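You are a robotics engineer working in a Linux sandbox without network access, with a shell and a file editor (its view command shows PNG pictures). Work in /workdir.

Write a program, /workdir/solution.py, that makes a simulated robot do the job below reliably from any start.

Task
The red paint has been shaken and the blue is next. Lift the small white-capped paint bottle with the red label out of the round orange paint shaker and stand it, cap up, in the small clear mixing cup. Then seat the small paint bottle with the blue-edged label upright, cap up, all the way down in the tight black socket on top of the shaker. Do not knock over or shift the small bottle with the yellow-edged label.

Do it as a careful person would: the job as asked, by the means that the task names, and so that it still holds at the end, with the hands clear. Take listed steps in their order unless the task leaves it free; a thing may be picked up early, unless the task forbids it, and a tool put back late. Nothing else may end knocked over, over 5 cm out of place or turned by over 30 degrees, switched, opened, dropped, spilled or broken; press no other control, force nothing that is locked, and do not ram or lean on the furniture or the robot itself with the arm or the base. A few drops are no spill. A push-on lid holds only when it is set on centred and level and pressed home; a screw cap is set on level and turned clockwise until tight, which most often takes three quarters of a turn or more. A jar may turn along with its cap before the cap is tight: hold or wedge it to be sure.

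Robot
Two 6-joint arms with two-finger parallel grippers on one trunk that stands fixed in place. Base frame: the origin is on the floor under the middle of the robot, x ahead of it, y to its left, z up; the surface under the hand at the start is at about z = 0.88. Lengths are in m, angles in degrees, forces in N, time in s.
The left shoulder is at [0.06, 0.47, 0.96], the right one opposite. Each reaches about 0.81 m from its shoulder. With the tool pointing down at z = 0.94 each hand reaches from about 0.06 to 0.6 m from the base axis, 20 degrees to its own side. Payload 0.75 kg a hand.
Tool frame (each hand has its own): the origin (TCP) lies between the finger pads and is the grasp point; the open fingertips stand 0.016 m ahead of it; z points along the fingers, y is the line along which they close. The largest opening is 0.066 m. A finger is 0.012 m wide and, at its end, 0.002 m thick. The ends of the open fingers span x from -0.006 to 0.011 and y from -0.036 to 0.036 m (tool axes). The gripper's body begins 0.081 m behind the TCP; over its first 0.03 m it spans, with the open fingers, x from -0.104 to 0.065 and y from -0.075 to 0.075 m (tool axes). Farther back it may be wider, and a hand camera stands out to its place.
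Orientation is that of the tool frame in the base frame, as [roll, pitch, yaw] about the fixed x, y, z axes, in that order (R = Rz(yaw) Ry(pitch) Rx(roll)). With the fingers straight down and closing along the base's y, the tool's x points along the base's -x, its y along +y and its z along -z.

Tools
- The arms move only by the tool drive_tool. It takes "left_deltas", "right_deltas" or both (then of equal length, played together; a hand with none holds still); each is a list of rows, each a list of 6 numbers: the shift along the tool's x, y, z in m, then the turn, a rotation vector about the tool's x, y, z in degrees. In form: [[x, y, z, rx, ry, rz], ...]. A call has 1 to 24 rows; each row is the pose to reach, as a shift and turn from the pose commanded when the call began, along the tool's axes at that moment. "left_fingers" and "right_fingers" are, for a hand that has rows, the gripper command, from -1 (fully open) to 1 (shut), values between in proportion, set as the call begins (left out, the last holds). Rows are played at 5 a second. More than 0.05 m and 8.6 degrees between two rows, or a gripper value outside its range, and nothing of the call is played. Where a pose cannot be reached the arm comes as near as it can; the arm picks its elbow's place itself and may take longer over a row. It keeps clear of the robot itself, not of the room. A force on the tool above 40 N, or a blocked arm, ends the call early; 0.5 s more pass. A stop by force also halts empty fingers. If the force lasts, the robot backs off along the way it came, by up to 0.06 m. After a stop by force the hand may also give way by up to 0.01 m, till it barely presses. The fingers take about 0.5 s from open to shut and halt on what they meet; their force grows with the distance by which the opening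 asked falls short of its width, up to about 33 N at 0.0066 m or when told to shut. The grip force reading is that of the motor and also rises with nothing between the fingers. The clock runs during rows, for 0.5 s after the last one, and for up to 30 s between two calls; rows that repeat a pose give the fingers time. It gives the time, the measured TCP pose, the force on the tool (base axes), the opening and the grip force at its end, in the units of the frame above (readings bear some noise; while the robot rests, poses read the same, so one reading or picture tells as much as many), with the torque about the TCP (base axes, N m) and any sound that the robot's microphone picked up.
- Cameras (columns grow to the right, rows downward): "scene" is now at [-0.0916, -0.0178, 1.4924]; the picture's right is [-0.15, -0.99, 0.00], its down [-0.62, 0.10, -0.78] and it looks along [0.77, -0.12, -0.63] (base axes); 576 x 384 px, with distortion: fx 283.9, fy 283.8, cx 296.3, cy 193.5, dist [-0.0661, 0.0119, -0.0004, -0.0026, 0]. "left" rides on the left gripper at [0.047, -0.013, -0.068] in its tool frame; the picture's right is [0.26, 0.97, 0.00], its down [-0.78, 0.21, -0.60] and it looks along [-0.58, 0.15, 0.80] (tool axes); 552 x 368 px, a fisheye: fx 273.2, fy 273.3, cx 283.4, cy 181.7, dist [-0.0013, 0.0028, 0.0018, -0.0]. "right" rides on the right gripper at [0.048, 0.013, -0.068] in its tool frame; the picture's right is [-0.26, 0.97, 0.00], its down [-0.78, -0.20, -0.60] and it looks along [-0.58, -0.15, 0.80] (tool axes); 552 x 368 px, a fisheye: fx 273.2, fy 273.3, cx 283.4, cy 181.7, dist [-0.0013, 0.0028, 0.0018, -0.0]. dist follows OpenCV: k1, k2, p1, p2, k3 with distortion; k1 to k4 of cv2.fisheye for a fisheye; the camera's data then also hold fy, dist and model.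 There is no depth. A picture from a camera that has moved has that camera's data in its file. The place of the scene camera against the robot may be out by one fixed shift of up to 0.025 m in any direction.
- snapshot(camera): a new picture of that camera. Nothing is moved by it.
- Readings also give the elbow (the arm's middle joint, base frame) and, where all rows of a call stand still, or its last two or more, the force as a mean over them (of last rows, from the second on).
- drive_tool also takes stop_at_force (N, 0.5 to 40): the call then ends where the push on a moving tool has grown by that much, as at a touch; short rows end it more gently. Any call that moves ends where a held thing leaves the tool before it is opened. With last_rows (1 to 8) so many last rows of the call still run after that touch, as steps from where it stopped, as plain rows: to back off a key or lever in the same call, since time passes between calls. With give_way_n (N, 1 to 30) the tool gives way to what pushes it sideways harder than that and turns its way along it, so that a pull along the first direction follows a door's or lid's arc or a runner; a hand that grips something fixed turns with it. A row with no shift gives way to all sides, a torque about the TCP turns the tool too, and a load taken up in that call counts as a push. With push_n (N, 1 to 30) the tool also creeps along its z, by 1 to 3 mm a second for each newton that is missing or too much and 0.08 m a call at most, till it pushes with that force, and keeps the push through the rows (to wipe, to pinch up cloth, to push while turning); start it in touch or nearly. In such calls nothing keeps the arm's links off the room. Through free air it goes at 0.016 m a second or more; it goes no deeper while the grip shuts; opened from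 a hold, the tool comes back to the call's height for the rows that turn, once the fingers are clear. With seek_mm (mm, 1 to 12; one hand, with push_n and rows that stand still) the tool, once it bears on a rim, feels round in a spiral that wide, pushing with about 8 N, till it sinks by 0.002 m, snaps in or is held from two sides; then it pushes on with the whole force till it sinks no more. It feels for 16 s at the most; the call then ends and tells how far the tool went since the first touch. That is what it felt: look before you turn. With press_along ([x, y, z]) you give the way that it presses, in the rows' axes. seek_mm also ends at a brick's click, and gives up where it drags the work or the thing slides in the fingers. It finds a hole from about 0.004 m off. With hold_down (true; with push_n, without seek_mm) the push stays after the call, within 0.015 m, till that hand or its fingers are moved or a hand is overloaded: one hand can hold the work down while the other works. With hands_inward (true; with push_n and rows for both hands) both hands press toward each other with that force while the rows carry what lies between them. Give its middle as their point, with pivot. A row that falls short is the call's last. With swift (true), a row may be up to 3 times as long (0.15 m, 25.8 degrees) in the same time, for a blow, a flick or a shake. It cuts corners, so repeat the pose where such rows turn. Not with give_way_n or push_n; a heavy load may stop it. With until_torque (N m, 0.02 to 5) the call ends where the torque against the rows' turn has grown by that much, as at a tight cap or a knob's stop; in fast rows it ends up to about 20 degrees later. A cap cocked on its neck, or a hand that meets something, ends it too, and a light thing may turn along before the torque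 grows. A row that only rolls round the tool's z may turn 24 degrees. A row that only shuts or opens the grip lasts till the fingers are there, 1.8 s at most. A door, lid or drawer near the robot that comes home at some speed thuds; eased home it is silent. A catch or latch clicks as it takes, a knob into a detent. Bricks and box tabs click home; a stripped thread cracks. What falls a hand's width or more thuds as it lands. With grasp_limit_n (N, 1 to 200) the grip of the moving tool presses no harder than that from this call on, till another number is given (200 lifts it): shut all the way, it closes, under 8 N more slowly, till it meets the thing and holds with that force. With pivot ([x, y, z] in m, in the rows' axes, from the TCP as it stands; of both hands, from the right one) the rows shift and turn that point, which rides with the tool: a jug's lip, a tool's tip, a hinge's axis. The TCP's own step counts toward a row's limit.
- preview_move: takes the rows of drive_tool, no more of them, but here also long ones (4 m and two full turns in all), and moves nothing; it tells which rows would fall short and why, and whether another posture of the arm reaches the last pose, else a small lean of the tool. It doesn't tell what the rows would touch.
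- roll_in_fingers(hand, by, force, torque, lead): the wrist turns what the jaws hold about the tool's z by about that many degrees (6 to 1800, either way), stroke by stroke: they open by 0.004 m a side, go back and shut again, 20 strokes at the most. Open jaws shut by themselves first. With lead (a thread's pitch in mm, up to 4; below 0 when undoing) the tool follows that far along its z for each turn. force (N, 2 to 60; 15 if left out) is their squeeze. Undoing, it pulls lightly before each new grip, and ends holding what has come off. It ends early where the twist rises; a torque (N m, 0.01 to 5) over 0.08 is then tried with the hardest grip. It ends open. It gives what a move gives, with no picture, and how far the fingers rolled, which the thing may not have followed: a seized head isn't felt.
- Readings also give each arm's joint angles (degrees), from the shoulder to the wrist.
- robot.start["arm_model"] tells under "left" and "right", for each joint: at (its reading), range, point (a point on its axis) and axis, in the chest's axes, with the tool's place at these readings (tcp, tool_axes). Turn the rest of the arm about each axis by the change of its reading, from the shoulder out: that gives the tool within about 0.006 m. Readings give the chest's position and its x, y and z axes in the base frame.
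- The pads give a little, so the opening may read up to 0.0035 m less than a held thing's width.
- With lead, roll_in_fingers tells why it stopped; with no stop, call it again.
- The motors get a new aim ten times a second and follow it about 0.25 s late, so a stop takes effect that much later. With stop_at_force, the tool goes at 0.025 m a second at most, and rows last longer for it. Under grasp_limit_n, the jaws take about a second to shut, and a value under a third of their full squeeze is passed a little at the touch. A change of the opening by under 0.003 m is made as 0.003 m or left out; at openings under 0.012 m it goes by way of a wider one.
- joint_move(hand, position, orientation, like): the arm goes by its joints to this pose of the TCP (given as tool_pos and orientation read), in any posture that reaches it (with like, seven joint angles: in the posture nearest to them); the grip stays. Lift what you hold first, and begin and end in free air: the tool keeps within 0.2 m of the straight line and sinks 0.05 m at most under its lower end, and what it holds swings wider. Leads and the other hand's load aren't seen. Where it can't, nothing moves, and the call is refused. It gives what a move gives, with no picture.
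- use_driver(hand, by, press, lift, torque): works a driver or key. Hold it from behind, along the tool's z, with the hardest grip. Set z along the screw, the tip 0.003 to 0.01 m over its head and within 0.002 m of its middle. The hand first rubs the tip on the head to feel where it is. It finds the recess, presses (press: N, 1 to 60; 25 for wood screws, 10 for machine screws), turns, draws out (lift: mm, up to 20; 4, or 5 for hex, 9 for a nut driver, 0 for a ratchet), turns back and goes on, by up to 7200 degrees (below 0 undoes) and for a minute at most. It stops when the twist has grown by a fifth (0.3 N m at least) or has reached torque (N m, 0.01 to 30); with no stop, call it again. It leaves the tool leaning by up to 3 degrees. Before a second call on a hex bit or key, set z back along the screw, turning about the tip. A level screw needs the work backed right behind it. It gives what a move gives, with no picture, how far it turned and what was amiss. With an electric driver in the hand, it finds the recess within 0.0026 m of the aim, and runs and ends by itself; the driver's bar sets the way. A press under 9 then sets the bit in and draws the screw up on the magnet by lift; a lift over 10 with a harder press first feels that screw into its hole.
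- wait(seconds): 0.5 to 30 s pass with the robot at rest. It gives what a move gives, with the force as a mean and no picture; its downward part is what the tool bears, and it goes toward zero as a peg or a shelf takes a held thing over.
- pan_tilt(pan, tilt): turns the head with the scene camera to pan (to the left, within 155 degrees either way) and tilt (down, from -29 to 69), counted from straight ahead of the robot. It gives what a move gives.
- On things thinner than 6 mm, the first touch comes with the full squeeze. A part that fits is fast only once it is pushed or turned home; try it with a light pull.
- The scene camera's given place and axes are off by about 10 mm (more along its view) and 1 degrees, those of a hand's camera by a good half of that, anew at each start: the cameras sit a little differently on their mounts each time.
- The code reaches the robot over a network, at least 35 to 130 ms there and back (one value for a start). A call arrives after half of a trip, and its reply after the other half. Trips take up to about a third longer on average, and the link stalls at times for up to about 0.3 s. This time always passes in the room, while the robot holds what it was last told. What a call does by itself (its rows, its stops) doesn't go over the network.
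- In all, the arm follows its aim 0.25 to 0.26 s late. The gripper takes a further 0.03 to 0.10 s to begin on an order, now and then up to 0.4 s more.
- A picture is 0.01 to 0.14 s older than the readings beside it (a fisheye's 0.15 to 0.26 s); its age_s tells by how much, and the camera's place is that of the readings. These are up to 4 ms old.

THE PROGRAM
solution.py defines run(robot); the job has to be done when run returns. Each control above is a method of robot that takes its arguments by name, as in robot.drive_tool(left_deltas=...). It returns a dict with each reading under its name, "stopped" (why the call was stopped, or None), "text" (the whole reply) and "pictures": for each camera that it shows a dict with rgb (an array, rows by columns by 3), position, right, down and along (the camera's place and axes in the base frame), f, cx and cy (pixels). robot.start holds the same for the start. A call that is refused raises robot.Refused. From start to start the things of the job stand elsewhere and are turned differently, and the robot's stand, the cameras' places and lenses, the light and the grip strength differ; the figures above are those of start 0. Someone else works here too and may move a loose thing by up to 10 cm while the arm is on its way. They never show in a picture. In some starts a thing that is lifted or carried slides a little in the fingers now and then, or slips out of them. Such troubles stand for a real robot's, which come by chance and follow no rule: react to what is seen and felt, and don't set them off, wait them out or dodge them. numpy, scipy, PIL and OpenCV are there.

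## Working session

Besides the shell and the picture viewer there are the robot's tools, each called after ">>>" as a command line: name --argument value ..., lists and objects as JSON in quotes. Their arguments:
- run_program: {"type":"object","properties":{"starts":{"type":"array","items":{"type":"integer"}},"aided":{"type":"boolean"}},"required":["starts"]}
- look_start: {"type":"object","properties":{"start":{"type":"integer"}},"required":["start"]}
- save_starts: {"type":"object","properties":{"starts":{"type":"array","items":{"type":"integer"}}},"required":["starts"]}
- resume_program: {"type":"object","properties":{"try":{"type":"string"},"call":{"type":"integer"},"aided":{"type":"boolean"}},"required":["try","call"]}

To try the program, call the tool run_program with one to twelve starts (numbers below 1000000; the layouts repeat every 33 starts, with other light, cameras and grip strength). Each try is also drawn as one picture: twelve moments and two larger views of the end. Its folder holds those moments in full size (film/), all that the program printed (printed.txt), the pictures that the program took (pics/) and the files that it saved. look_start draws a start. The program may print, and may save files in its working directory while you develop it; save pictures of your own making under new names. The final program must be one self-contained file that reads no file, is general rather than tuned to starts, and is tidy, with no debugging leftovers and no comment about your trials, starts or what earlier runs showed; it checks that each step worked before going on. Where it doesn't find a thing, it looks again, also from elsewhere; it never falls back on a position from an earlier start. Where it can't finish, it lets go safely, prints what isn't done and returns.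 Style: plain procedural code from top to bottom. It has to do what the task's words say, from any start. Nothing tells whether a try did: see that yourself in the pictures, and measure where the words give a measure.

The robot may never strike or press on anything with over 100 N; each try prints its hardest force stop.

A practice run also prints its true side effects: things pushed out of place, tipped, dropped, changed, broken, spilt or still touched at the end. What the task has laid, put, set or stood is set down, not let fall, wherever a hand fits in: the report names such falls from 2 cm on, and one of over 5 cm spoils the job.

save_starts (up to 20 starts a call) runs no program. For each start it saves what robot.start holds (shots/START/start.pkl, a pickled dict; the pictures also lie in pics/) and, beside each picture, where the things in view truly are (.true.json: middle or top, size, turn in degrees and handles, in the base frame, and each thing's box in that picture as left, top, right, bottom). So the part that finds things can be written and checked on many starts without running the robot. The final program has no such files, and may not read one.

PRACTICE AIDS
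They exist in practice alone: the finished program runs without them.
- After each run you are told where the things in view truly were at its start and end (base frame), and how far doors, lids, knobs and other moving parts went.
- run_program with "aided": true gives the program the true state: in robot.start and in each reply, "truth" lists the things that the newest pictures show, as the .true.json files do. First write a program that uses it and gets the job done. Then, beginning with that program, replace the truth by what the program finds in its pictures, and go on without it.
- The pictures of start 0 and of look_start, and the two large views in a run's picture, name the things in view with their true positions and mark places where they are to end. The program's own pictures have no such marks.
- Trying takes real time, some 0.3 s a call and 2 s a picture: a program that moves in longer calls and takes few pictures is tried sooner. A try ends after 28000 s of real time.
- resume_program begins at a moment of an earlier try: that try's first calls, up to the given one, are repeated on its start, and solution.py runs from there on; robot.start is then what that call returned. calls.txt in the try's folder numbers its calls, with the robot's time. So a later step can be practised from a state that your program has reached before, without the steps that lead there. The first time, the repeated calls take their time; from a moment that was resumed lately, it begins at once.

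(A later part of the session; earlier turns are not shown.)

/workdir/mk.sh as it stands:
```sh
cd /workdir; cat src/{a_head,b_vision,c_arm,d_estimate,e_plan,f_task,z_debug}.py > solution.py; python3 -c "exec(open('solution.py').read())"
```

```bash
cd /workdir && cat src/f_task.py; cat src/z_debug.py; cat lv.py; cat s.sh n.sh
```

```text
# ---------------------------------------------------------------- finding things

WORK_AREA = np.array([0.45, 0.0, BENCH])
LYING = [np.array([np.cos(a), np.sin(a), 0.0]) for a in np.linspace(0, 2 * np.pi, 32, endpoint=False)]
LEANING = [UP] + [unit(UP + lean * aside) for lean in (0.14, 0.3) for aside in LYING[::4]]


def title(name):
    return name if name in ('cup', 'shaker') else name + ' bottle'


def is_vacant(w, shape, point):
    """Whether no known thing is in the way of a shape with its middle at a point."""
    return all(flat_distance(point, foot + 0.035 * axis) > 0.8 * (shape.profile[0, 1] + other.profile[0, 1])
               for other, foot, axis in solids_but(w))


def is_on_bench(w, points):
    """Whether points lie on the open part of the bench round the shaker."""
    near = np.linalg.norm((points - place_of(w, 'shaker'))[..., :2], axis=-1) < 0.45
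    return near & (points[..., 0] > w.bench.front - 0.02) & (on_map(w.bench.room, points) > -OVERHANG)


def survey(w):
    """Finds the shaker and the things round it with the head's camera, then with the right hand's."""
    for arm in w.arms.values():
        park(w, arm)
    w.things, w.bench = {}, None
    for pan, tilt in ((0, 42), (-20, 48), (20, 48), (0, 30)):
        view = scene_view(w, pan, tilt)
        shakers = [foot for score, foot, _ in search(view, SHAKER, WORK_AREA, 0.45, count=1) if score > 0.5]
        if shakers:
            break
    else:
        raise Trouble('the shaker is nowhere to be seen')
    put(w, 'shaker', SHAKER, shakers[0], 0.025)
    put(w, 'red', BOTTLE, np.r_[shakers[0][:2], SEAT], 0.003)
    for kind, shape, least, count in (('can', CAN, 0.42, 7), ('cup', CUP, 0.5, 1), ('bottle', BOTTLE, 0.6, 3)):
        solids = solids_but(w)
        for score, foot, _ in search(view, shape, shakers[0], 0.32, solids=solids, count=count):
            seen = fit(view, shape, foot, UP, solids, (0.01, 0.02))
            note('survey', kind, round(score, 2), seen and round(seen.quality, 2), (foot - shakers[0]).round(3))  # DEBUG
            if score > least and seen and seen.quality > 0.64 and is_vacant(w, shape, foot):
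                put(w, kind if count == 1 else '%s %d' % (kind, len(w.x)), shape, foot, 0.008)
    get_bearings(w, w.arms['right'])
    view.p = view.p + place_of(w, 'shaker') - shakers[0]
    map_bench(w, view)


def get_bearings(w, arm):
    """Clears the other arm away, and calibrates this one on the things if that is still to do."""
    for other in w.arms.values():
        if other is not arm:
            park(w, other)
    middle = np.mean([place_of(w, name) for name in w.things if not name.startswith('can')], axis=0)
    for distance, swing, pitch in ((0.22, 0.0, 77), (0.2, -0.4, 56), (0.2, 0.35, 63), (0.28, 0, 70)):
        if arm.looks < 2:
            look_at(w, arm, middle + 0.03 * UP, distance, swing, pitch, 'shaker')
    if not arm.looks:
        raise Trouble('the %s camera does not show the shaker' % arm.hand)


def look_at(w, arm, point, distance, swing=0.0, pitch=63, wanted=None):
    """Takes an empty hand's camera to a view of a point; None if there is no room for that."""
    pose = viewpoint(w, arm, point, distance, swing, pitch)
    if pose is None:
        return None
    travel(w, arm, *pose)
    return look(w, arm, wanted)


def inspect(w, arm, name, swing=0.0, distance=0.14):
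    """Looks at a thing from close by; gives the names of the things found."""
    view = look_at(w, arm, place_of(w, name) + 0.035 * w.things[name].axis, distance, swing, wanted=name)
    return view.found if view else set()


def confirm(w, arm, name):
    """Looks for a thing at its last place and among the unnamed bottles; drops what isn't there."""
    for key in [name] + [key for key in w.things if key.startswith('bottle') and name not in ('cup', 'shaker')]:
        found = set()
        for swing, distance in ((0.0, 0.14), (-0.55, 0.11), (0.55, 0.11)):
            found |= inspect(w, arm, key, swing, distance) if key in w.things else set()
            if name in found:
                return True
        if key not in found and key != 'shaker':
            w.things.pop(key, None)
    return False


def candidates(w, view, shape, centre, radius, lying):
    """Poses (foot, axis) on the bench at which a picture may show a cup or bottle that isn't known."""
    solids = solids_but(w, 'cup')
    found = search(view, shape, np.r_[centre[:2], BENCH], radius, solids=solids, count=12)
    if lying:
        found += search(view, shape, np.r_[centre[:2], BED], radius, LYING, solids, count=12)
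    return [(foot, axis) for score, foot, axis in sorted(found, key=lambda candidate: -candidate[0])
            if score > 0.4 and is_on_bench(w, foot + 0.035 * axis) and is_vacant(w, shape, foot + 0.035 * axis)][:6]


def discover(w, view, shape, centre, radius):
    """Enters the cup or the bottles that a hand's picture shows round a point: standing, lying or leaning."""
    found = candidates(w, view, shape, centre, radius, shape is BOTTLE)
    for site in (IN_CUP, IN_SOCKET):
        if shape is BOTTLE and site.name in view.found:
            found += [pose for _, *pose in search(view, shape, site_foot(w, site), 0.01, LEANING, solids_but(w), 1)]
    for foot, axis in found:
        key = 'cup' if shape is CUP else 'bottle %d' % len(w.x)
        note('discover', key, foot.round(3), axis.round(2))  # DEBUG
        if key not in w.things:
            put(w, key, shape, foot, 0.003, None if foot[2] == BENCH else axis)
            if not locate(w, view, key):
                del w.things[key]


def changes(w, view):
    """Places where a picture from the head shows something that the bench's map doesn't, the plainest first."""
    first, places = w.bench.view, grid(BED)
    pixels = project(first, places)
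    new = np.linalg.norm(sample(view.opponent, pixels) - sample(first.opponent, pixels), axis=2) > 13
    new &= (sample(view.colours['pale'], pixels) > 0.3) & is_on_bench(w, places)
    new[new] = ~covered(places[new], first.p, solids_but(w))
    weight, found = cv2.GaussianBlur(new.astype(np.float32), (0, 0), 1.5), []
    while weight.max() > 0.2 and len(found) < 4:
        found.append(places[np.unravel_index(weight.argmax(), weight.shape)])
        note('change', found[-1].round(3), weight.max().round(2))  # DEBUG
        weight[np.linalg.norm(places - found[-1], axis=2) < 0.06] = 0
    return found


def places_to_search(w, arm, name, shape):
    """Points and distances from which to look for a lost thing: where it fell, where the head sees one, all round."""
    shaker = place_of(w, 'shaker')
    if name in w.dropped:
        yield np.r_[w.dropped.pop(name)[:2], BED], 0.2
    park(w, arm)
    view = scene_view(w, *w.bench.view.aim)
    yield from [(place, 0.16) for place in changes(w, view)]
    yield from [(place_of(w, site) + 0.05 * UP, 0.16) for site in ('cup', 'shaker') if site in w.things]
    yield from [(foot + 0.035 * UP, 0.16) for foot, _ in candidates(w, view, shape, shaker, 0.35, False)[:3]]
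    for shift in ((-0.1, 0.1, 0), (-0.1, -0.1, 0), (0.07, 0.07, 0), (0.07, -0.08, 0), (-0.1, 0.25, 0)):
        yield shaker + shift, 0.24


def find(w, arm, name):
    """Makes sure where a thing is: at its last place, or wherever the head or the hand sees it."""
    get_bearings(w, arm)
    if confirm(w, arm, name):
        return
    if name == 'shaker':
        return survey(w)
    shape = CUP if name == 'cup' else BOTTLE
    for point, distance in places_to_search(w, arm, name, shape):
        view = look_at(w, arm, point, distance, pitch=77)
        if view:
            discover(w, view, shape, point, 0.7 * distance)
            if confirm(w, arm, name):
                return
    raise Trouble('the %s is nowhere to be seen' % title(name))


# ---------------------------------------------------------------- handling a bottle

def check_grip(w, arm, view):
    """Measures how the held bottle sits in the fingers, as it may have slid or swung."""
    p, R = tool_pose(w, arm)
    held = arm.held
    solids = [solid for solid in solids_but(w) if solid[0] is SHAKER and held_foot(w, arm)[2] < SEAT + 0.007]

    def refine(foot, axis):
        return fit(view, BOTTLE, foot, axis, solids, (0.004, 0.06), (6, 4, 3, 2, 2))

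    fits = [refine(p + R @ held.foot, R @ held.axis)]
    if fits[0] is None or fits[0].quality < 0.8:
        slides = np.stack(np.meshgrid(np.arange(-18, 18, 0.6), np.arange(-10, 10, 0.6)), -1).reshape(-1, 2) / 1000
        guesses = []
        for swing in np.arange(-0.48, 0.5, 0.06):
            axis = R @ turn([0, swing, 0]) @ held.axis
            foot, shifts = p + R @ [0.002, 0, 0] - 0.077 * axis, slides @ [axis, np.cross(axis, R[:, 1])]
            scores = match_scores(view, BOTTLE, foot, axis, shifts, solids)
            guesses.append((scores.max(), foot + shifts[scores.argmax()], axis))
        fits += [refine(foot, axis) for _, foot, axis in sorted(guesses, key=lambda guess: -guess[0])[:4]]
    merits = [seen.quality + 0.05 * (i == 0) if seen else 0 for i, seen in enumerate(fits)]
    if max(merits) < 0.6:
        say('grip not seen', merits)  # DEBUG
        return False
    best = fits[np.argmax(merits)]
    say('held', ((best.foot - p) @ R * 1e3).round(1), 'd', (((best.foot - p) @ R - held.foot) * 1e3).round(1), np.degrees(np.arcsin([-(best.axis @ R)[2], (best.axis @ R)[1]])).round(1), 'q', np.round(merits, 2), 'world', best.foot.round(4), np.degrees(best.axis[:2]).round(1), debug_tilt(best.foot))  # DEBUG
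    held.foot, held.axis = (best.foot - p) @ R, best.axis @ R
    return True


def held_foot(w, arm):
    return held_solids(w, arm)[0][1]


def look_holding(w, arm, wanted=None):
    """Looks at the things and at the bottle in the fingers, unless that is only being shifted."""
    for _ in range(2):
        view = look(w, arm, wanted)
        if arm.gap < 0.008:
            raise Trouble('the bottle slipped out of the fingers')
        if not arm.held.stands or check_grip(w, arm, view):
            return view
    raise Trouble('the %s does not show in the fingers' % title(arm.held.name))


def pick(w, arm, name, grip, heading):
    """Takes a bottle, looking at it on the way, and lifts it a little."""
    planned, lying = place_of(w, name), is_lying(w.things[name].axis)
    flip = np.pi * (grip.axis[0] > 0)
    swing = heading - np.arctan2(w.things[name].axis[1], w.things[name].axis[0]) - flip
    w.misses.append((arm.hand, grip.foot))

    def goal(short=0.0):
        axis = w.things[name].axis
        p, R = hand_pose(grip, place_of(w, name), np.arctan2(axis[1], axis[0]) + flip + swing if lying else heading, axis)
        return p - short * R[:, 2], R

    travel(w, arm, *goal(0.07))
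    for short in (0.07, 0.035, 0.0):
        if short < 0.07:
            go_straight(w, arm, *goal(short), 0.012)
        found = look(w, arm, name).found
        if flat_distance(place_of(w, name), planned) > 0.015 or name not in found and short and not lying:
            raise Trouble('the %s is not where it was' % title(name))
        if short == 0.07:
            set_fingers(w, arm, grip.gap)
    for _ in range(3):
        miss = settle(w, arm, *goal(), within=0.0012, tries=4)
        if np.linalg.norm(miss) < 0.0025:
            break
        go_straight(w, arm, *goal(0.015), 0.012)
    p, R = tool_pose(w, arm)
    set_fingers(w, arm, grip.width + 0.007)
    set_fingers(w, arm, 0.0)
    say('pick', name, 'miss', (miss * 1e3).round(1), 'gap', arm.gap, 'shifted', ((tool_pose(w, arm)[0] - p) * 1e3).round(1), debug_tilt(place_of(w, name) + .037 * (w.things[name].axis - UP)), (place_of(w, name) + .037 * w.things[name].axis).round(3))  # DEBUG
    if not -0.006 < arm.gap - grip.width < 0.004:
        raise Trouble('the fingers missed the %s' % title(name))
    arm.held = SimpleNamespace(name=name, **vars(grip))
    if not lying:
        arm.held.foot, arm.held.axis = (place_of(w, name) - p) @ R, w.things[name].axis @ R
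    del w.things[name]
    w.set_down.discard(name)
    w.misses.clear()


def lift(w, arm, height):
    p, R = tool_pose(w, arm)
    go_straight(w, arm, p + height * UP, R, 0.008, touching=True)


def lookouts(w, arm, view, site, heading):
    """Free poses from which the cup or the shaker shows beside the held bottle, the best first."""
    shape, foot = w.things[site.name].shape, site_foot(w, site)
    ahead, aside = np.array([[np.cos(heading), np.sin(heading), 0], [-np.sin(heading), np.cos(heading), 0]])
    trial, rated = SimpleNamespace(**vars(view)), []
    for rise in (hover_height(arm.held, site), 0.055, 0.03):
        for back in (0.03, 0.06, 0.09, 0.12):
            for side in (0.045, 0.0, -0.045):
                p, R = hand_pose(arm.held, foot + rise * UP - back * ahead + side * aside, heading)
                room = clearance(w, arm, p, R)
                if posture(arm, p, R) is not None and room > 0.012:
                    trial.p, trial.R = p + R @ arm.mount[0], R @ arm.mount[1]
                    bottle = BOTTLE, p + R @ arm.held.foot, UP
                    share = share_in_sight(trial, shape, place_of(w, site.name), UP, solids_but(w, site.name) + [bottle])
                    rated.append((min(share, 0.85) + 30 * min(room, MARGIN) - 2 * back - overhang(w, bottle[1]), p, R))
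    return [(p, R) for _, p, R in sorted(rated, key=lambda entry: -entry[0])]


def overhang(w, foot):
    """A penalty for holding a bottle over another one, or near the bench's edge."""
    others = [flat_distance(foot, place) for shape, place, _ in solids_but(w) if shape is BOTTLE]
    return 5 * max(0.0, w.bench.front + 0.06 - foot[0]) + 10 * max(0.0, 0.05 - min(others, default=1.0))


def heading_at(w, arm, site):
    """The best heading to leave the held bottle at a site: (cost, heading)."""
    return best_heading(w, arm, arm.held, site_foot(w, site), site.axis, hover_height(arm.held, site), (site.name,))


def reach_for(w, arm, site):
    heading = heading_at(w, arm, site)[1]
    if heading is None:
        raise Trouble('the %s arm does not reach the %s with this grip' % (arm.hand, site.name))
    return heading


def sight(w, arm, site):
    """Makes sure that the cup or the shaker is still there, if need be from a place near to it."""
    view, name = look_holding(w, arm), site.name
    if name == 'bench' or name == 'shaker' and name in view.found:
        return
    for attempt in range(4):
        planned, poses = place_of(w, name), lookouts(w, arm, view, site, reach_for(w, arm, site))
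        if poses:
            travel(w, arm, *poses[min(3 * attempt, len(poses) - 1)])
            view = look_holding(w, arm, name)
            if name in view.found:
                if flat_distance(place_of(w, name), planned) < 0.015:
                    return
                continue
        head = scene_view(w)
        solids = solids_but(w, name) + held_solids(w, arm)
        for score, foot, _ in search(head, w.things[name].shape, planned, 0.15, solids=solids, count=1):
            say('head', name, round(score, 2), ((foot - planned) * 1e3).round())  # DEBUG
            if score > 0.65 and flat_distance(foot, planned) > 0.02:
                put(w, name, w.things[name].shape, foot, 0.015)
    raise Trouble('the %s does not show beside the bottle' % name)


def lower(w, arm, site):
    """Brings the held bottle over a site and lowers it stage by stage, correcting its aim at each."""
    heading, planned, hover = reach_for(w, arm, site), site_foot(w, site), hover_height(arm.held, site)

    def pose(height):
        return hand_pose(arm.held, site_foot(w, site) + height * UP, heading, site.axis)

    travel(w, arm, *pose(hover))
    for height in (hover,) + site.stages:
        if height < hover:
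            go_straight(w, arm, *pose(height), 0.008)
        view = look_holding(w, arm)
        if flat_distance(site_foot(w, site), planned) > 0.008:
            raise Trouble('the %s has been moved' % site.name)
        miss = settle(w, arm, *pose(height), arm.held.foot, 0.0008 if site is IN_SOCKET else 0.002)
        say('stage', site.name, height, 'miss', (miss * 1e3).round(1), site.name in view.found)  # DEBUG
    if site.name in w.things and site.name not in view.found:
        shape, foot = w.things[site.name].shape, place_of(w, site.name)
        if share_in_sight(view, shape, foot, UP, blockers(w, arm, site.name)) > 0.25:
            raise Trouble('the %s does not show under the bottle' % site.name)
    go_straight(w, arm, *pose(0.005), 0.005)
    for depth in np.arange(-0.001, site.give + 0.0125, 0.002):
        go_straight(w, arm, *pose(-depth), 0.006, touching=True)
        say('down', round(depth, 3), ((held_foot(w, arm) - site_foot(w, site)) * 1e3).round(1), w.robot.calls[-1][2][arm.hand + '_contact_force'])  # DEBUG
        if held_foot(w, arm)[2] - site.floor + depth > 0.003 and depth > site.give:
            break
    look_holding(w, arm)
    if held_foot(w, arm)[2] > site.floor + 0.005 and not is_lying(site.axis):
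        raise Trouble('the %s does not go right down' % title(arm.held.name))


def let_go(w, arm, site):
    """Opens the fingers round the bottle that was set down, and backs away."""
    held, (_, foot, axis) = arm.held, held_solids(w, arm)[0]
    put(w, held.name, BOTTLE, np.r_[foot[:2], site.floor], 0.003, None if site.floor == BENCH else axis)
    arm.held = None
    w.set_down.add(held.name)
    relax(w, arm)
    set_fingers(w, arm, held.width + 0.007)
    back_off(w, arm)


def back_off(w, arm):
    """Draws an empty hand back along its fingers and opens it."""
    set_fingers(w, arm, 0.036)
    p, R = tool_pose(w, arm)
    if clearance(w, arm, p, R, OPEN) < MARGIN:
        move(w, arm, p - 0.06 * R[:, 2], R, 0.012)
    set_fingers(w, arm, OPEN)


def put_aside(w, arm):
    """Leaves the held bottle on a free spot of the bench near by, on the robot's side of the shaker."""
    _, foot, axis = held_solids(w, arm)[0]
    for spot in free_spots(w, [min(foot[0], place_of(w, 'shaker')[0] - 0.1), foot[1]], None):
        site = on_bench(spot, UP if arm.held.stands else unit(axis * [1, 1, 0]))
        if heading_at(w, arm, site)[0] < 6:
            lower(w, arm, site)
            return let_go(w, arm, site)
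    raise Trouble('no free spot for the %s' % title(arm.held.name))


# ---------------------------------------------------------------- the job

JOBS = (('red', IN_CUP), ('blue', IN_SOCKET))


def choose_way(w, name, site):
    """How a bottle gets to its site, or else a step nearer: (arm, grip, heading, where to).

    It may first have to be stood on a spot from which an arm gets there, and before that be laid
    down so that an arm can stand it up.
    """
    foot, axis, arms = place_of(w, name), w.things[name].axis, w.arms.values()
    picks = possible_picks(w, name, foot, axis, arms)
    cost, *way = best_transfer(w, name, picks, site)
    ways = [(cost + 4 * is_lying(axis), *way, site)]
    if ways[0][0] > 9:
        for spot in free_spots(w, foot if is_lying(axis) else (foot + site_foot(w, site)) / 2, name)[:24]:
            cost, *way = best_transfer(w, name, picks, on_bench(spot))
            if cost < min(way[0] for way in ways) - 4:
                onward = best_transfer(w, name, possible_picks(w, name, spot, UP, arms), site)[0]
                ways.append((cost + 0.5 * onward + 3 + 10 * flat_distance(spot, foot), *way, on_bench(spot)))
    if is_lying(axis) and min(way[0] for way in ways) > 16:
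        for spot in free_spots(w, foot, name)[:12]:
            for bed in [on_bench(spot, direction) for direction in LYING[::4]]:
                cost, *way = best_transfer(w, name, picks[:8], bed)
                if cost < min(way[0] for way in ways) - 8:
                    onward = possible_picks(w, name, site_foot(w, bed), bed.axis, arms, True) + [(np.inf,)]
                    ways.append((cost + onward[0][0] + 4, *way, bed))
    cost, arm, grip, heading, goal = min(ways, key=lambda way: way[0])
    if cost == np.inf:
        raise Trouble('no arm can take the %s to the %s' % (title(name), site.name))
    say('plan', name, arm.hand, 'cost %.1f of' % cost, len(picks), len(ways), 'pitch %.0f' % np.degrees(np.arctan2(-grip.axis[2], -grip.axis[0])), 'hang %.3f' % -(grip.foot @ grip.axis), 'swing %.0f' % np.degrees(heading - heading_to(arm, foot)), 'from', foot.round(3), axis.round(2), 'to', goal.name, site_foot(w, goal).round(2), goal.axis.round(1))  # DEBUG
    return arm, grip, heading, goal


def transfer(w, name, site):
    """Takes a bottle to its site, or a step of the way there; goes on with one that is already held."""
    arm = next((arm for arm in w.arms.values() if arm.held), None)
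    if arm is None:
        find(w, w.arms['right'], site.name)
        find(w, w.arms['right'], name)
        arm, grip, heading, goal = choose_way(w, name, site)
        get_bearings(w, arm)
        pick(w, arm, name, grip, heading)
        arm.held.goal = goal
        lift(w, arm, LIFT)
    goal = arm.held.goal
    sight(w, arm, goal)
    lower(w, arm, goal)
    let_go(w, arm, goal)


def is_placed(w, name, site):
    """Looks from two sides whether a bottle that was set down stands upright, right down in its site."""
    if name not in w.set_down or name not in w.things or w.things[name].z < site.floor - 0.02:
        return False
    if site.name not in w.things or flat_distance(place_of(w, name), site_foot(w, site)) > 0.025:
        return False
    arm = min(w.arms.values(), key=lambda arm: flat_distance(tool_pose(w, arm)[0], place_of(w, name)))
    feet, axes = [], []
    for swing in (0.4, -0.4, 0.0):
        if len(feet) < 2 and {name, site.name} <= inspect(w, arm, name, swing, 0.11):
            feet.append(place_of(w, name) - site_foot(w, site))
            axes.append(w.things[name].axis)
            say('verify', name, (feet[-1] * 1e3).round(1), np.degrees(axes[-1][:2]).round(1), debug_tilt(place_of(w, name)))  # DEBUG
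    if not feet:
        return False
    off, tilt = np.mean(feet, axis=0), np.degrees(angle_between(np.mean(axes, axis=0), UP))
    if site is IN_CUP:
        return np.hypot(off[0], off[1]) < 0.013 and tilt < 7
    return np.hypot(off[0], off[1]) < 0.005 and off[2] < 0.003 and tilt < 3.5


def recover(w, give_up):
    """Brings the hands back to a safe state after a step went wrong; a held bottle stays held at first."""
    for arm in w.arms.values():
        relax(w, arm)
        if arm.held and arm.gap < 0.008:
            w.dropped[arm.held.name], arm.held = held_foot(w, arm), None
            w.robot.wait(seconds=2)
        if arm.held:
            if clearance(w, arm, *tool_pose(w, arm)) < 0.02:
                in_cup = 'cup' in w.things and flat_distance(held_foot(w, arm), place_of(w, 'cup')) < 0.04
                lift(w, arm, max(0.03, in_cup * (CUP_FLOOR + 0.07 - held_foot(w, arm)[2])))
            if give_up:
                put_aside(w, arm)
        elif arm.gap < OPEN - 0.004:
            back_off(w, arm)


def run(robot):
    w = make_world(robot)
    for arm in w.arms.values():
        command_present_pose(w, arm, robot.start)
    left_to_do, attempts, failed = list(JOBS), 0, 0
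    while left_to_do and attempts < 24 and failed < 7:
        try:
            if failed:
                recover(w, give_up=failed > 1)
            if w.bench is None:
                survey(w)
            if is_placed(w, *left_to_do[0]):
                left_to_do.pop(0)
            else:
                attempts += 1
                transfer(w, *left_to_do[0])
            failed = 0
        except Trouble as trouble:
            say('TROUBLE', trouble)  # DEBUG
            print('Setback:', trouble)
            failed += 1
    try:
        recover(w, give_up=True)
        for arm in w.arms.values():
            park(w, arm)
    except Trouble as trouble:
        print('Setback:', trouble)
    for name, site in left_to_do:
        print('Not done: the %s is not in the %s.' % (title(name), site.name))
import pickle, time
LOG = []
def note(*a):
    LOG.append(' '.join(str(x) for x in a))
def say(*a):
    note('##', *a)
NV = [0]
TRUTH = [None]
def truth(w, *names):
    return [(t['name'][6:], t['centre'], t.get('tilt', t.get('now'))) for t in (TRUTH[0] or []) if t['name'] in names]
def debug_view(w, view, found):
    NV[0] += 1
    im = cv2.resize(view.lens['rgb'][:, :, ::-1], None, fx=2, fy=2, interpolation=cv2.INTER_CUBIC)
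    for shape, foot, axis in solids_but(w) + (held_solids(w, view.arm) if hasattr(view, 'arm') else []):
        uv = project(view, outline(view, shape, foot, axis, 3)[0])
        for u in uv[in_sight(view, uv)]:
            cv2.circle(im, tuple((((u + .5) * 2 - .5) * 16).astype(int).tolist()), 12, (0, 255, 0), -1, cv2.LINE_AA, 4)
    cv2.putText(im, '%d %s' % (NV[0], ','.join(found)), (10, 720), 0, .9, (0, 255, 255), 2)
    cv2.imwrite('dbg_%03d.jpg' % NV[0], im)
    note('VIEW', NV[0], found, 'off', np.degrees(w.x[view.arm.offsets]).round(1) if hasattr(view, 'arm') else '')
SAVED = []
def debug_save(w, view):
    import copy
    SAVED.append(dict(pic=view.lens, hand=view.arm.hand, truth=TRUTH[0], w=copy.deepcopy(dict(x=w.x, P=w.P, arms={h: {k: v for k, v in vars(a).items() if k != 'held'} | dict(held=a.held and {k: v for k, v in vars(a.held).items() if k != 'goal'}) for h, a in w.arms.items()},
        things={n: dict(vars(t), shape=[k for k in ('BOTTLE', 'SHAKER', 'CUP', 'CAN') if globals()[k] is t.shape][0]) for n, t in w.things.items()}))))
class Spy:
    def __init__(self, robot):
        self.r = robot; self.start = robot.start; self.Refused = robot.Refused; self.calls = []
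    def __getattr__(self, n):
        def f(**kw):
            r = getattr(self.r, n)(**kw)
            self.calls.append((n, kw, r))
            if 'truth' in r: TRUTH[0] = r['truth']
            extra = [l for l in r['text'].split('\n') if not l.startswith(('time', 'left', 'right', 'chest', 'head', 'taken'))]
            if extra or r['stopped']: say('CALL', len(self.calls), n, r.get('time'), r['stopped'], [e[:200] for e in extra])
            return r
        return f
_run = run
def run(robot):
    spy = Spy(robot)
    np.set_printoptions(suppress=True, linewidth=200)
    try:
        _run(spy)
    finally:
        open('notes.txt', 'w').write('\n'.join(LOG))
        pickle.dump(SAVED, open('views.pkl', 'wb'))
        pickle.dump((robot.start, spy.calls), open('calls.pkl', 'wb'))
def debug_tilt(foot):
    b = [t for t in (TRUTH[0] or []) if t['name'] == 'paint bottle']
    if not b: return ''
    t = min(b, key=lambda t: np.linalg.norm(np.array(t['centre']) - foot - [0, 0, .037]))
    return 'TRUE %s tilt %s' % (t['centre'], t['tilt'])

def debug_map(w, rgb):
    im = rgb[:, :, ::-1].copy()
    im[w.bench.room <= -.029] = im[w.bench.room <= -.029] * .5 + np.array([0, 0, 127])
    im[(w.bench.room > 0) & (w.bench.bare == 0)] //= 2
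    cv2.imwrite('map.png', cv2.resize(im.transpose(1, 0, 2)[::-1, ::-1][:100], None, fx=3, fy=3, interpolation=cv2.INTER_NEAREST))
    say('front', round(place_of(w, 'shaker')[0] - w.bench.front, 3), {n: (place_of(w, n) - place_of(w, 'shaker'))[:2].round(3).tolist() for n in w.things})



DROP = False
RNG = [None]; DROPPED = set()
def debug_poses(w, arm, poses, touching):
    """practice only: lets each bottle fall once somewhere on its way"""
    if RNG[0] is None: RNG[0] = np.random.default_rng(int(w.robot.start['pictures']['scene']['rgb'].sum()) + 1)
    if DROP and arm.held and arm.held.name not in DROPPED and len(poses) > 6 and not touching:
        DROPPED.add(arm.held.name)
        k = int(len(poses) * RNG[0].uniform(0.25, 0.8))
        follow(w, arm, poses[:k])
        p, R = tool_pose(w, arm)
        follow(w, arm, between((p, R), (p, turn(np.r_[RNG[0].normal(size=2) * 0.17, 0]) @ R), 0.02))
        say('DROP', arm.held.name, held_foot(w, arm).round(3))
        set_fingers(w, arm, 0.03); set_fingers(w, arm, 0.0)
        return [tool_pose(w, arm)]
    return poses
import pickle,sys,copy,numpy as np,cv2
exec(open('solution.py').read())
np.set_printoptions(suppress=True,linewidth=200)
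def load(run):
    return pickle.load(open(f'runs/{run}/views.pkl','rb'))
def restore(rec):
    s=copy.deepcopy(rec['w'])
    w=SimpleNamespace(x=s['x'],P=s['P'],arms={},things={},spot=None,bench=None,set_down=set())
    for h,a in s['arms'].items():
        a['held']=a['held'] and SimpleNamespace(**a['held']); w.arms[h]=SimpleNamespace(**a)
    for n,t in s['things'].items():
        t['shape']=globals()[t['shape']]; w.things[n]=SimpleNamespace(**t)
    arm=w.arms[rec['hand']]
    view=make_view(rec['pic']); view.arm=arm; view.found=set(); view.p,view.R=camera_pose(arm,w.x); mask_fingers(w,arm,view)
    return w,view
#!/bin/bash
# s.sh RUN : short story of a run
python3 - "$@" <<'P'
import sys,re,numpy as np
for run in sys.argv[1:]:
    print('=====',run); view=0
    for l in open(f'runs/{run}/notes.txt').read().replace('np.float64','').split('\n'):
        if l.startswith('VIEW'): view=int(l.split()[1])
        if not l.startswith('## '): continue
        l=re.sub(r'\s+',' ',l[3:]).replace('[ ','[').replace(' ]',']')
        if l.startswith(('down','front','stage')) or 'cost inf' in l or l.startswith('CALL') and " None ['stops so far" in l: continue
        if l.startswith('held'):
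            d=np.array(re.search(r' d \[(.*?)\]',l).group(1).split(),float)
            if np.linalg.norm(d)<3.5: continue
            l=re.sub(r'q \[.*?\] ','',l)
        if l.startswith('verify'):
            v=[np.array(x.split(),float) for x in re.findall(r'\[(.*?)\]',l)[:2]]
            if np.abs(v[0]).max()<3.5 and np.abs(v[1]).max()<2 and l.endswith((' 0',' 1')): l='ok '+l.split()[1]
        print(view,l[:190])
P
#!/bin/bash
# n.sh RUN : the marked notes of a run
grep '^##' runs/$1/notes.txt | grep -v '^## CALL.*None \[.stops so far' | sed 's/^## //; s/np.float64//g' | cut -c1-${2:-200}
```

```bash
cd /workdir && sed -i 's/w=SimpleNamespace(x=s\[.x.\],P=s\[.P.\],arms={},things={},spot=None,bench=None,set_down=set())/w=SimpleNamespace(x=s["x"],P=s["P"],arms={},things={},bench=None,set_down=set(),dropped={},misses=[])/' lv.py && bash mk.sh && echo built
```

```text
built
```

>>> run_program --starts '[13,16,24]' --aided true

```text
start 13: the program ran to its end; ended at 202 s after 132 calls; force stops 0; side effects: none; picture: runs/012_start13/film.png
truly, at the start (base frame, m): paint bottle middle [0.48, -0.15, 0.988], turned 90.0 degrees; funnel cup top [0.375, 0.02, 0.884], turned 8.0 degrees; paint bottle middle [0.365, -0.15, 0.917], turned -90.0 degrees; vortex cup top [0.48, -0.15, 0.951], turned -90.0 degrees; paint bottle middle [0.365, -0.21, 0.917], turned -90.0 degrees; paint bottle cap middle [0.365, -0.21, 0.946], turned -90.0 degrees; vacuum former power switch middle [0.431, -0.43, 0.93], turned to -9.0 degrees (shut -9.0, open 9.0); paint bottle cap middle [0.48, -0.15, 1.017], turned 90.0 degrees; soap mould pattern middle [0.39, -0.3, 0.891], turned -90.0 degrees; paint bottle cap middle [0.365, -0.15, 0.946], turned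 -90.0 degrees; paint shaker cup middle [0.48, -0.15, 0.952], slid to -0.0 (shut 0.0, open 0.004); vacuum former frame middle [0.525, -0.52, 0.999], slid to -0.0 (shut 0.0, open 0.195); spray booth power switch middle [0.413, 0.205, 1.242], turned to -9.0 degrees (shut -9.0, open 9.0); vacuum former middle [0.57, -0.52, 1.085], turned -90.0 degrees; paint shaker middle [0.48, -0.15, 0.911], turned -90.0 degrees; vacuum former clamp ring middle [0.552, -0.548, 1.006], turned to -0.0 degrees (shut 0.0, open 92.0)
truly, at the end (base frame, m): paint bottle middle [0.378, 0.021, 0.921], turned 79.0 degrees; funnel cup top [0.375, 0.02, 0.884], turned 8.0 degrees; paint bottle middle [0.48, -0.15, 0.988], turned -114.0 degrees; vortex cup top [0.48, -0.15, 0.951], turned -90.0 degrees; paint bottle middle [0.365, -0.21, 0.917], turned -90.0 degrees; spray booth power switch middle [0.413, 0.205, 1.242], turned to -9.0 degrees (shut -9.0, open 9.0); vacuum former power switch middle [0.431, -0.43, 0.93], turned to -9.0 degrees (shut -9.0, open 9.0); paint bottle cap middle [0.365, -0.21, 0.946], turned -90.0 degrees; soap mould pattern middle [0.39, -0.3, 0.891], turned -90.0 degrees; vacuum former frame middle [0.525, -0.52, 0.999], slid to -0.0 (shut 0.0, open 0.195); vacuum former vacuum switch middle [0.431, -0.61, 0.93], turned to -9.0 degrees (shut -9.0, open 9.0); desk sign blank middle [0.54, 0.4, 0.954], turned -90.0 degrees; vacuum former middle [0.57, -0.52, 1.085], turned -90.0 degrees; paint bottle cap middle [0.48, -0.15, 1.017], turned -114.0 degrees; vacuum former clamp ring middle [0.552, -0.548, 1.006], turned to -0.0 degrees (shut 0.0, open 92.0); styrene sheet middle [0.57, -0.52, 1.29], turned -90.0 degrees
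truly, parts that move: vacuum former power switch turns from -9 (shut) to 9 (open) degrees: -9 at the start, -9 to -9 on the way, -9 at the end; paint shaker cup slides from 0 (shut) to 4 (open) mm: -0 at the start, -0 to 3.5 on the way, -0 at the end; vacuum former frame slides from 0 (shut) to 195 (open) mm: -0 at the start, -0 to -0 on the way, -0 at the end; spray booth power switch turns from -9 (shut) to 9 (open) degrees: -9 at the start, -9 to -9 on the way, -9 at the end; vacuum former clamp ring turns from 0 (shut) to 92 (open) degrees: -0 at the start, -0 to -0 on the way, -0 at the end; spray booth turntable turns from 0 (shut) to 360 (open) degrees: 0 at the start, 0 to 0 on the way, 0 at the end; vacuum former vacuum switch turns from -9 (shut) to 9 (open) degrees: -9 at the start, -9 to -9 on the way, -9 at the end; red paint can nozzle slides from 0 (shut) to 3 (open) mm: -0 at the start, -0 to -0 on the way, -0 at the end

start 16: the program ran to its end; ended at 1369 s after 301 calls; force stops 0; side effects: paint red on the floor; paint red/cap on the floor; picture: runs/012_start16/film.png
truly, at the start (base frame, m): paint bottle middle [0.48, -0.05, 0.988], turned 90.0 degrees; funnel cup top [0.354, 0.206, 0.884], turned 86.0 degrees; paint bottle middle [0.365, -0.05, 0.917], turned -90.0 degrees; vortex cup top [0.48, -0.05, 0.951], turned -90.0 degrees; paint bottle middle [0.365, -0.11, 0.917], turned -90.0 degrees; red paint can nozzle middle [0.45, 0.105, 1.07], slid to -0.0 (shut 0.0, open 0.003); primer can nozzle middle [0.45, 0.19, 1.07], slid to -0.0 (shut 0.0, open 0.003); paint bottle cap middle [0.365, -0.11, 0.946], turned -90.0 degrees; paint bottle cap middle [0.365, -0.05, 0.946], turned -90.0 degrees; paint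 bottle cap middle [0.48, -0.05, 1.017], turned 90.0 degrees; red paint can middle [0.45, 0.105, 0.97], turned -90.0 degrees; soap mould pattern middle [0.39, -0.2, 0.891], turned -90.0 degrees; primer can middle [0.45, 0.19, 0.97], turned -90.0 degrees; mixing cup middle [0.354, 0.206, 0.905], turned 86.0 degrees; paint shaker cup middle [0.48, -0.05, 0.952], slid to -0.0 (shut 0.0, open 0.004); vacuum former power switch middle [0.431, -0.33, 0.93], turned to -9.0 degrees (shut -9.0, open 9.0)
truly, at the end (base frame, m): paint bottle middle [0.28, -0.035, 0.012], turned 85.0 degrees; funnel cup top [0.354, 0.206, 0.884], turned 86.0 degrees; paint bottle middle [0.365, -0.05, 0.917], turned -90.0 degrees; vortex cup top [0.48, -0.05, 0.951], turned -90.0 degrees; paint bottle middle [0.365, -0.11, 0.917], turned -90.0 degrees; spray booth power switch middle [0.413, 0.305, 1.242], turned to -9.0 degrees (shut -9.0, open 9.0); vacuum former power switch middle [0.431, -0.33, 0.93], turned to -9.0 degrees (shut -9.0, open 9.0); vacuum former vacuum switch middle [0.431, -0.51, 0.93], turned to -9.0 degrees (shut -9.0, open 9.0); primer can nozzle middle [0.45, 0.19, 1.07], slid to -0.0 (shut 0.0, open 0.003); vacuum former frame middle [0.525, -0.42, 0.999], slid to -0.0 (shut 0.0, open 0.195); mixing cup middle [0.354, 0.206, 0.905], turned 86.0 degrees; vacuum former clamp ring middle [0.552, -0.448, 1.006], turned to -0.0 degrees (shut 0.0, open 92.0); vacuum former middle [0.57, -0.42, 1.085], turned -90.0 degrees; soap mould pattern middle [0.39, -0.2, 0.891], turned -90.0 degrees; primer can middle [0.45, 0.19, 0.97], turned -90.0 degrees; paint bottle cap middle [0.365, -0.11, 0.946], turned -90.0 degrees
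truly, parts that move: red paint can nozzle slides from 0 (shut) to 3 (open) mm: -0 at the start, -0 to -0 on the way, -0 at the end; primer can nozzle slides from 0 (shut) to 3 (open) mm: -0 at the start, -0 to -0 on the way, -0 at the end; paint shaker cup slides from 0 (shut) to 4 (open) mm: -0 at the start, -0 to 1.4 on the way, -0 at the end; vacuum former power switch turns from -9 (shut) to 9 (open) degrees: -9 at the start, -9 to -9 on the way, -9 at the end; vacuum former vacuum switch turns from -9 (shut) to 9 (open) degrees: -9 at the start, -9 to -9 on the way, -9 at the end; vacuum former frame slides from 0 (shut) to 195 (open) mm: -0 at the start, -0 to -0 on the way, -0 at the end; vacuum former clamp ring turns from 0 (shut) to 92 (open) degrees: -0 at the start, -0 to -0 on the way, -0 at the end; spray booth power switch turns from -9 (shut) to 9 (open) degrees: -9 at the start, -9 to -9 on the way, -9 at the end
Setback: the bottle slipped out of the fingers
Setback: the red bottle is nowhere to be seen
Setback: the red bottle is nowhere to be seen
Setback: the red bottle is nowhere to be seen
Setback: the red bottle is nowhere to be seen
Setback: the red bottle is nowhere to be seen
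Setback: the red bottle is nowhere to be seen
Not done: the red bottle is not in the cup.
Not done: the blue bottle is not in the shaker.

start 24: the program ran to its end; ended at 387 s after 229 calls; force stops 0; side effects: none; picture: runs/012_start24/film.png
truly, at the start (base frame, m): paint bottle middle [0.53, -0.05, 0.988], turned 90.0 degrees; funnel cup top [0.394, 0.163, 0.884], turned -90.0 degrees; paint bottle middle [0.415, -0.05, 0.917], turned -90.0 degrees; vortex cup top [0.53, -0.05, 0.951], turned -90.0 degrees; paint bottle middle [0.415, -0.11, 0.917], turned -90.0 degrees; red paint can nozzle middle [0.5, 0.105, 1.07], slid to -0.0 (shut 0.0, open 0.003); primer can nozzle middle [0.5, 0.19, 1.07], slid to -0.0 (shut 0.0, open 0.003); paint bottle cap middle [0.415, -0.05, 0.946], turned -90.0 degrees; mixing cup middle [0.394, 0.163, 0.905], turned -90.0 degrees; red paint can middle [0.5, 0.105, 0.97], turned -90.0 degrees; primer can middle [0.5, 0.19, 0.97], turned -90.0 degrees; paint bottle cap middle [0.415, -0.11, 0.946], turned -90.0 degrees; paint bottle cap middle [0.53, -0.05, 1.017], turned 90.0 degrees; spray booth power switch middle [0.463, 0.305, 1.242], turned to -9.0 degrees (shut -9.0, open 9.0); filament dryer start button middle [0.24, -0.882, 0.914], slid to -0.0 (shut 0.0, open 0.003); paint shaker cup middle [0.53, -0.05, 0.952], slid to -0.0 (shut 0.0, open 0.004)
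truly, at the end (base frame, m): paint bottle middle [0.396, 0.162, 0.921], turned 113.0 degrees; funnel cup top [0.394, 0.163, 0.884], turned -90.0 degrees; paint bottle middle [0.53, -0.05, 0.988], turned -125.0 degrees; vortex cup top [0.53, -0.05, 0.951], turned -90.0 degrees; paint bottle middle [0.415, -0.11, 0.917], turned -90.0 degrees; spray booth power switch middle [0.463, 0.305, 1.242], turned to -9.0 degrees (shut -9.0, open 9.0); vacuum former power switch middle [0.481, -0.33, 0.93], turned to -9.0 degrees (shut -9.0, open 9.0); vacuum former vacuum switch middle [0.481, -0.51, 0.93], turned to -9.0 degrees (shut -9.0, open 9.0); paint bottle cap middle [0.396, 0.162, 0.95], turned 113.0 degrees; primer can nozzle middle [0.5, 0.19, 1.07], slid to -0.0 (shut 0.0, open 0.003); mixing cup middle [0.394, 0.163, 0.905], turned -90.0 degrees; vacuum former frame middle [0.575, -0.42, 0.999], slid to -0.0 (shut 0.0, open 0.195); soap mould pattern middle [0.44, -0.2, 0.891], turned -90.0 degrees; primer can middle [0.5, 0.19, 0.97], turned -90.0 degrees; paint bottle cap middle [0.415, -0.11, 0.946], turned -90.0 degrees; vacuum former clamp ring middle [0.602, -0.448, 1.006], turned to -0.0 degrees (shut 0.0, open 92.0)
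truly, parts that move: red paint can nozzle slides from 0 (shut) to 3 (open) mm: -0 at the start, -0 to -0 on the way, -0 at the end; primer can nozzle slides from 0 (shut) to 3 (open) mm: -0 at the start, -0 to -0 on the way, -0 at the end; spray booth power switch turns from -9 (shut) to 9 (open) degrees: -9 at the start, -9 to -9 on the way, -9 at the end; filament dryer start button slides from 0 (shut) to 3 (open) mm: -0 at the start, -0 to -0 on the way, -0 at the end; paint shaker cup slides from 0 (shut) to 4 (open) mm: -0 at the start, -0 to 2.4 on the way, -0 at the end; vacuum former power switch turns from -9 (shut) to 9 (open) degrees: -9 at the start, -9 to -9 on the way, -9 at the end; vacuum former vacuum switch turns from -9 (shut) to 9 (open) degrees: -9 at the start, -9 to -9 on the way, -9 at the end; vacuum former frame slides from 0 (shut) to 195 (open) mm: -0 at the start, -0 to -0 on the way, -0 at the end
Setback: the red bottle does not go right down
Setback: the cup does not show under the bottle
```

```bash
cd /workdir && ./s.sh 012_start16 | head -30; ./s.sh 012_start24; ./s.sh 012_start13
```

```text
===== 012_start16
4 plan red left cost 3.6 of 25 1 pitch 42 hang 0.067 swing 0 from [0.475 -0.048 0.951] [0. 0. 1.] to cup [0.35 0.21 0.88] [0. 0. 1.]
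9 pick red miss [0.5 0.1 1.6] gap 0.0126 shifted [-0.1 -0.1 0.2] TRUE [0.477, -0.047, 0.988] tilt 7 [0.477 -0.049 0.988]
10 CALL 47 drive_tool 99.7 stopped in row 6 (left hand): the held thing left the tool; the commanded pose is now the measured one ['heard: thud, thud, thud, thud', 'stopped in row 6 (left hand)
10 CALL 48 joint_move 100.5 None ['heard: thud']
10 TROUBLE the bottle slipped out of the fingers
21 TROUBLE the red bottle is nowhere to be seen
31 TROUBLE the red bottle is nowhere to be seen
40 TROUBLE the red bottle is nowhere to be seen
49 TROUBLE the red bottle is nowhere to be seen
60 TROUBLE the red bottle is nowhere to be seen
69 TROUBLE the red bottle is nowhere to be seen
===== 012_start24
4 plan red right cost 4.7 of 16 1 pitch 30 hang 0.066 swing -10 from [0.53 -0.054 0.951] [0. 0. 1.] to cup [0.4 0.16 0.88] [0. 0. 1.]
7 pick red miss [0.3 0.6 1.3] gap 0.0148 shifted [1.1 -0. 1.1] TRUE [0.531, -0.051, 0.989] tilt 1 [0.532 -0.054 0.988]
13 TROUBLE the red bottle does not go right down
18 TROUBLE the cup does not show under the bottle
23 plan red left cost 2.0 of 32 1 pitch 63 hang 0.069 swing 0 from [0.399 0.071 0.88] [0. 0. 1.] to cup [0.39 0.16 0.88] [0. 0. 1.]
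28 pick red miss [0.1 -1. -1.2] gap 0.0158 shifted [-0.1 0.2 0.] TRUE [0.399, 0.072, 0.917] tilt 1 [0.398 0.073 0.917]
29 held [41.3 0.3 79.6] d [8.1 1. 17.5] [63.1 -0.2] world [0.3992 0.0727 0.8943] [-0.1 -0.1] TRUE [0.4, 0.072, 0.932] tilt 0
29 MOVED can 24 [-5. -3. 0.]
35 ok red
36 ok red
38 plan blue right cost 2.8 of 33 1 pitch 50 hang 0.068 swing 20 from [0.414 -0.05 0.88] [0. 0. 1.] to shaker [0.53 -0.05 0.95] [0. 0. 1.]
41 pick blue miss [-0.9 -0.3 -1.] gap 0.0155 shifted [0.1 -0.1 -0.] TRUE [0.416, -0.05, 0.917] tilt 2 [0.413 -0.05 0.917]
45 held [49.8 2. 46.6] d [2.9 -0.1 -3.4] [44.7 -2.5] world [0.5265 -0.0511 0.9506] [2.5 1.7] TRUE [0.53, -0.049, 0.988] tilt 1
46 ok blue
47 ok blue
===== 012_start13
4 plan red right cost 0.6 of 17 1 pitch 58 hang 0.069 swing 0 from [0.482 -0.155 0.951] [0. 0. 1.] to cup [0.38 0.02 0.88] [0. 0. 1.]
7 pick red miss [-1. 0.4 -0.4] gap 0.0158 shifted [0.2 0.1 0.7] TRUE [0.48, -0.151, 0.988] tilt 1 [0.484 -0.156 0.988]
14 verify red [3.4 3.7 -1.1] [-0.4 -1.2] TRUE [0.378, 0.021, 0.921] tilt 0
15 ok red
17 plan blue right cost 0.4 of 25 1 pitch 68 hang 0.069 swing 20 from [0.369 -0.153 0.88] [0. 0. 1.] to shaker [0.48 -0.15 0.95] [0. 0. 1.]
20 pick blue miss [0.1 -0.2 -0.5] gap 0.0158 shifted [0.2 0.1 0.3] TRUE [0.365, -0.15, 0.917] tilt 0 [0.37 -0.153 0.917]
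26 ok blue
```

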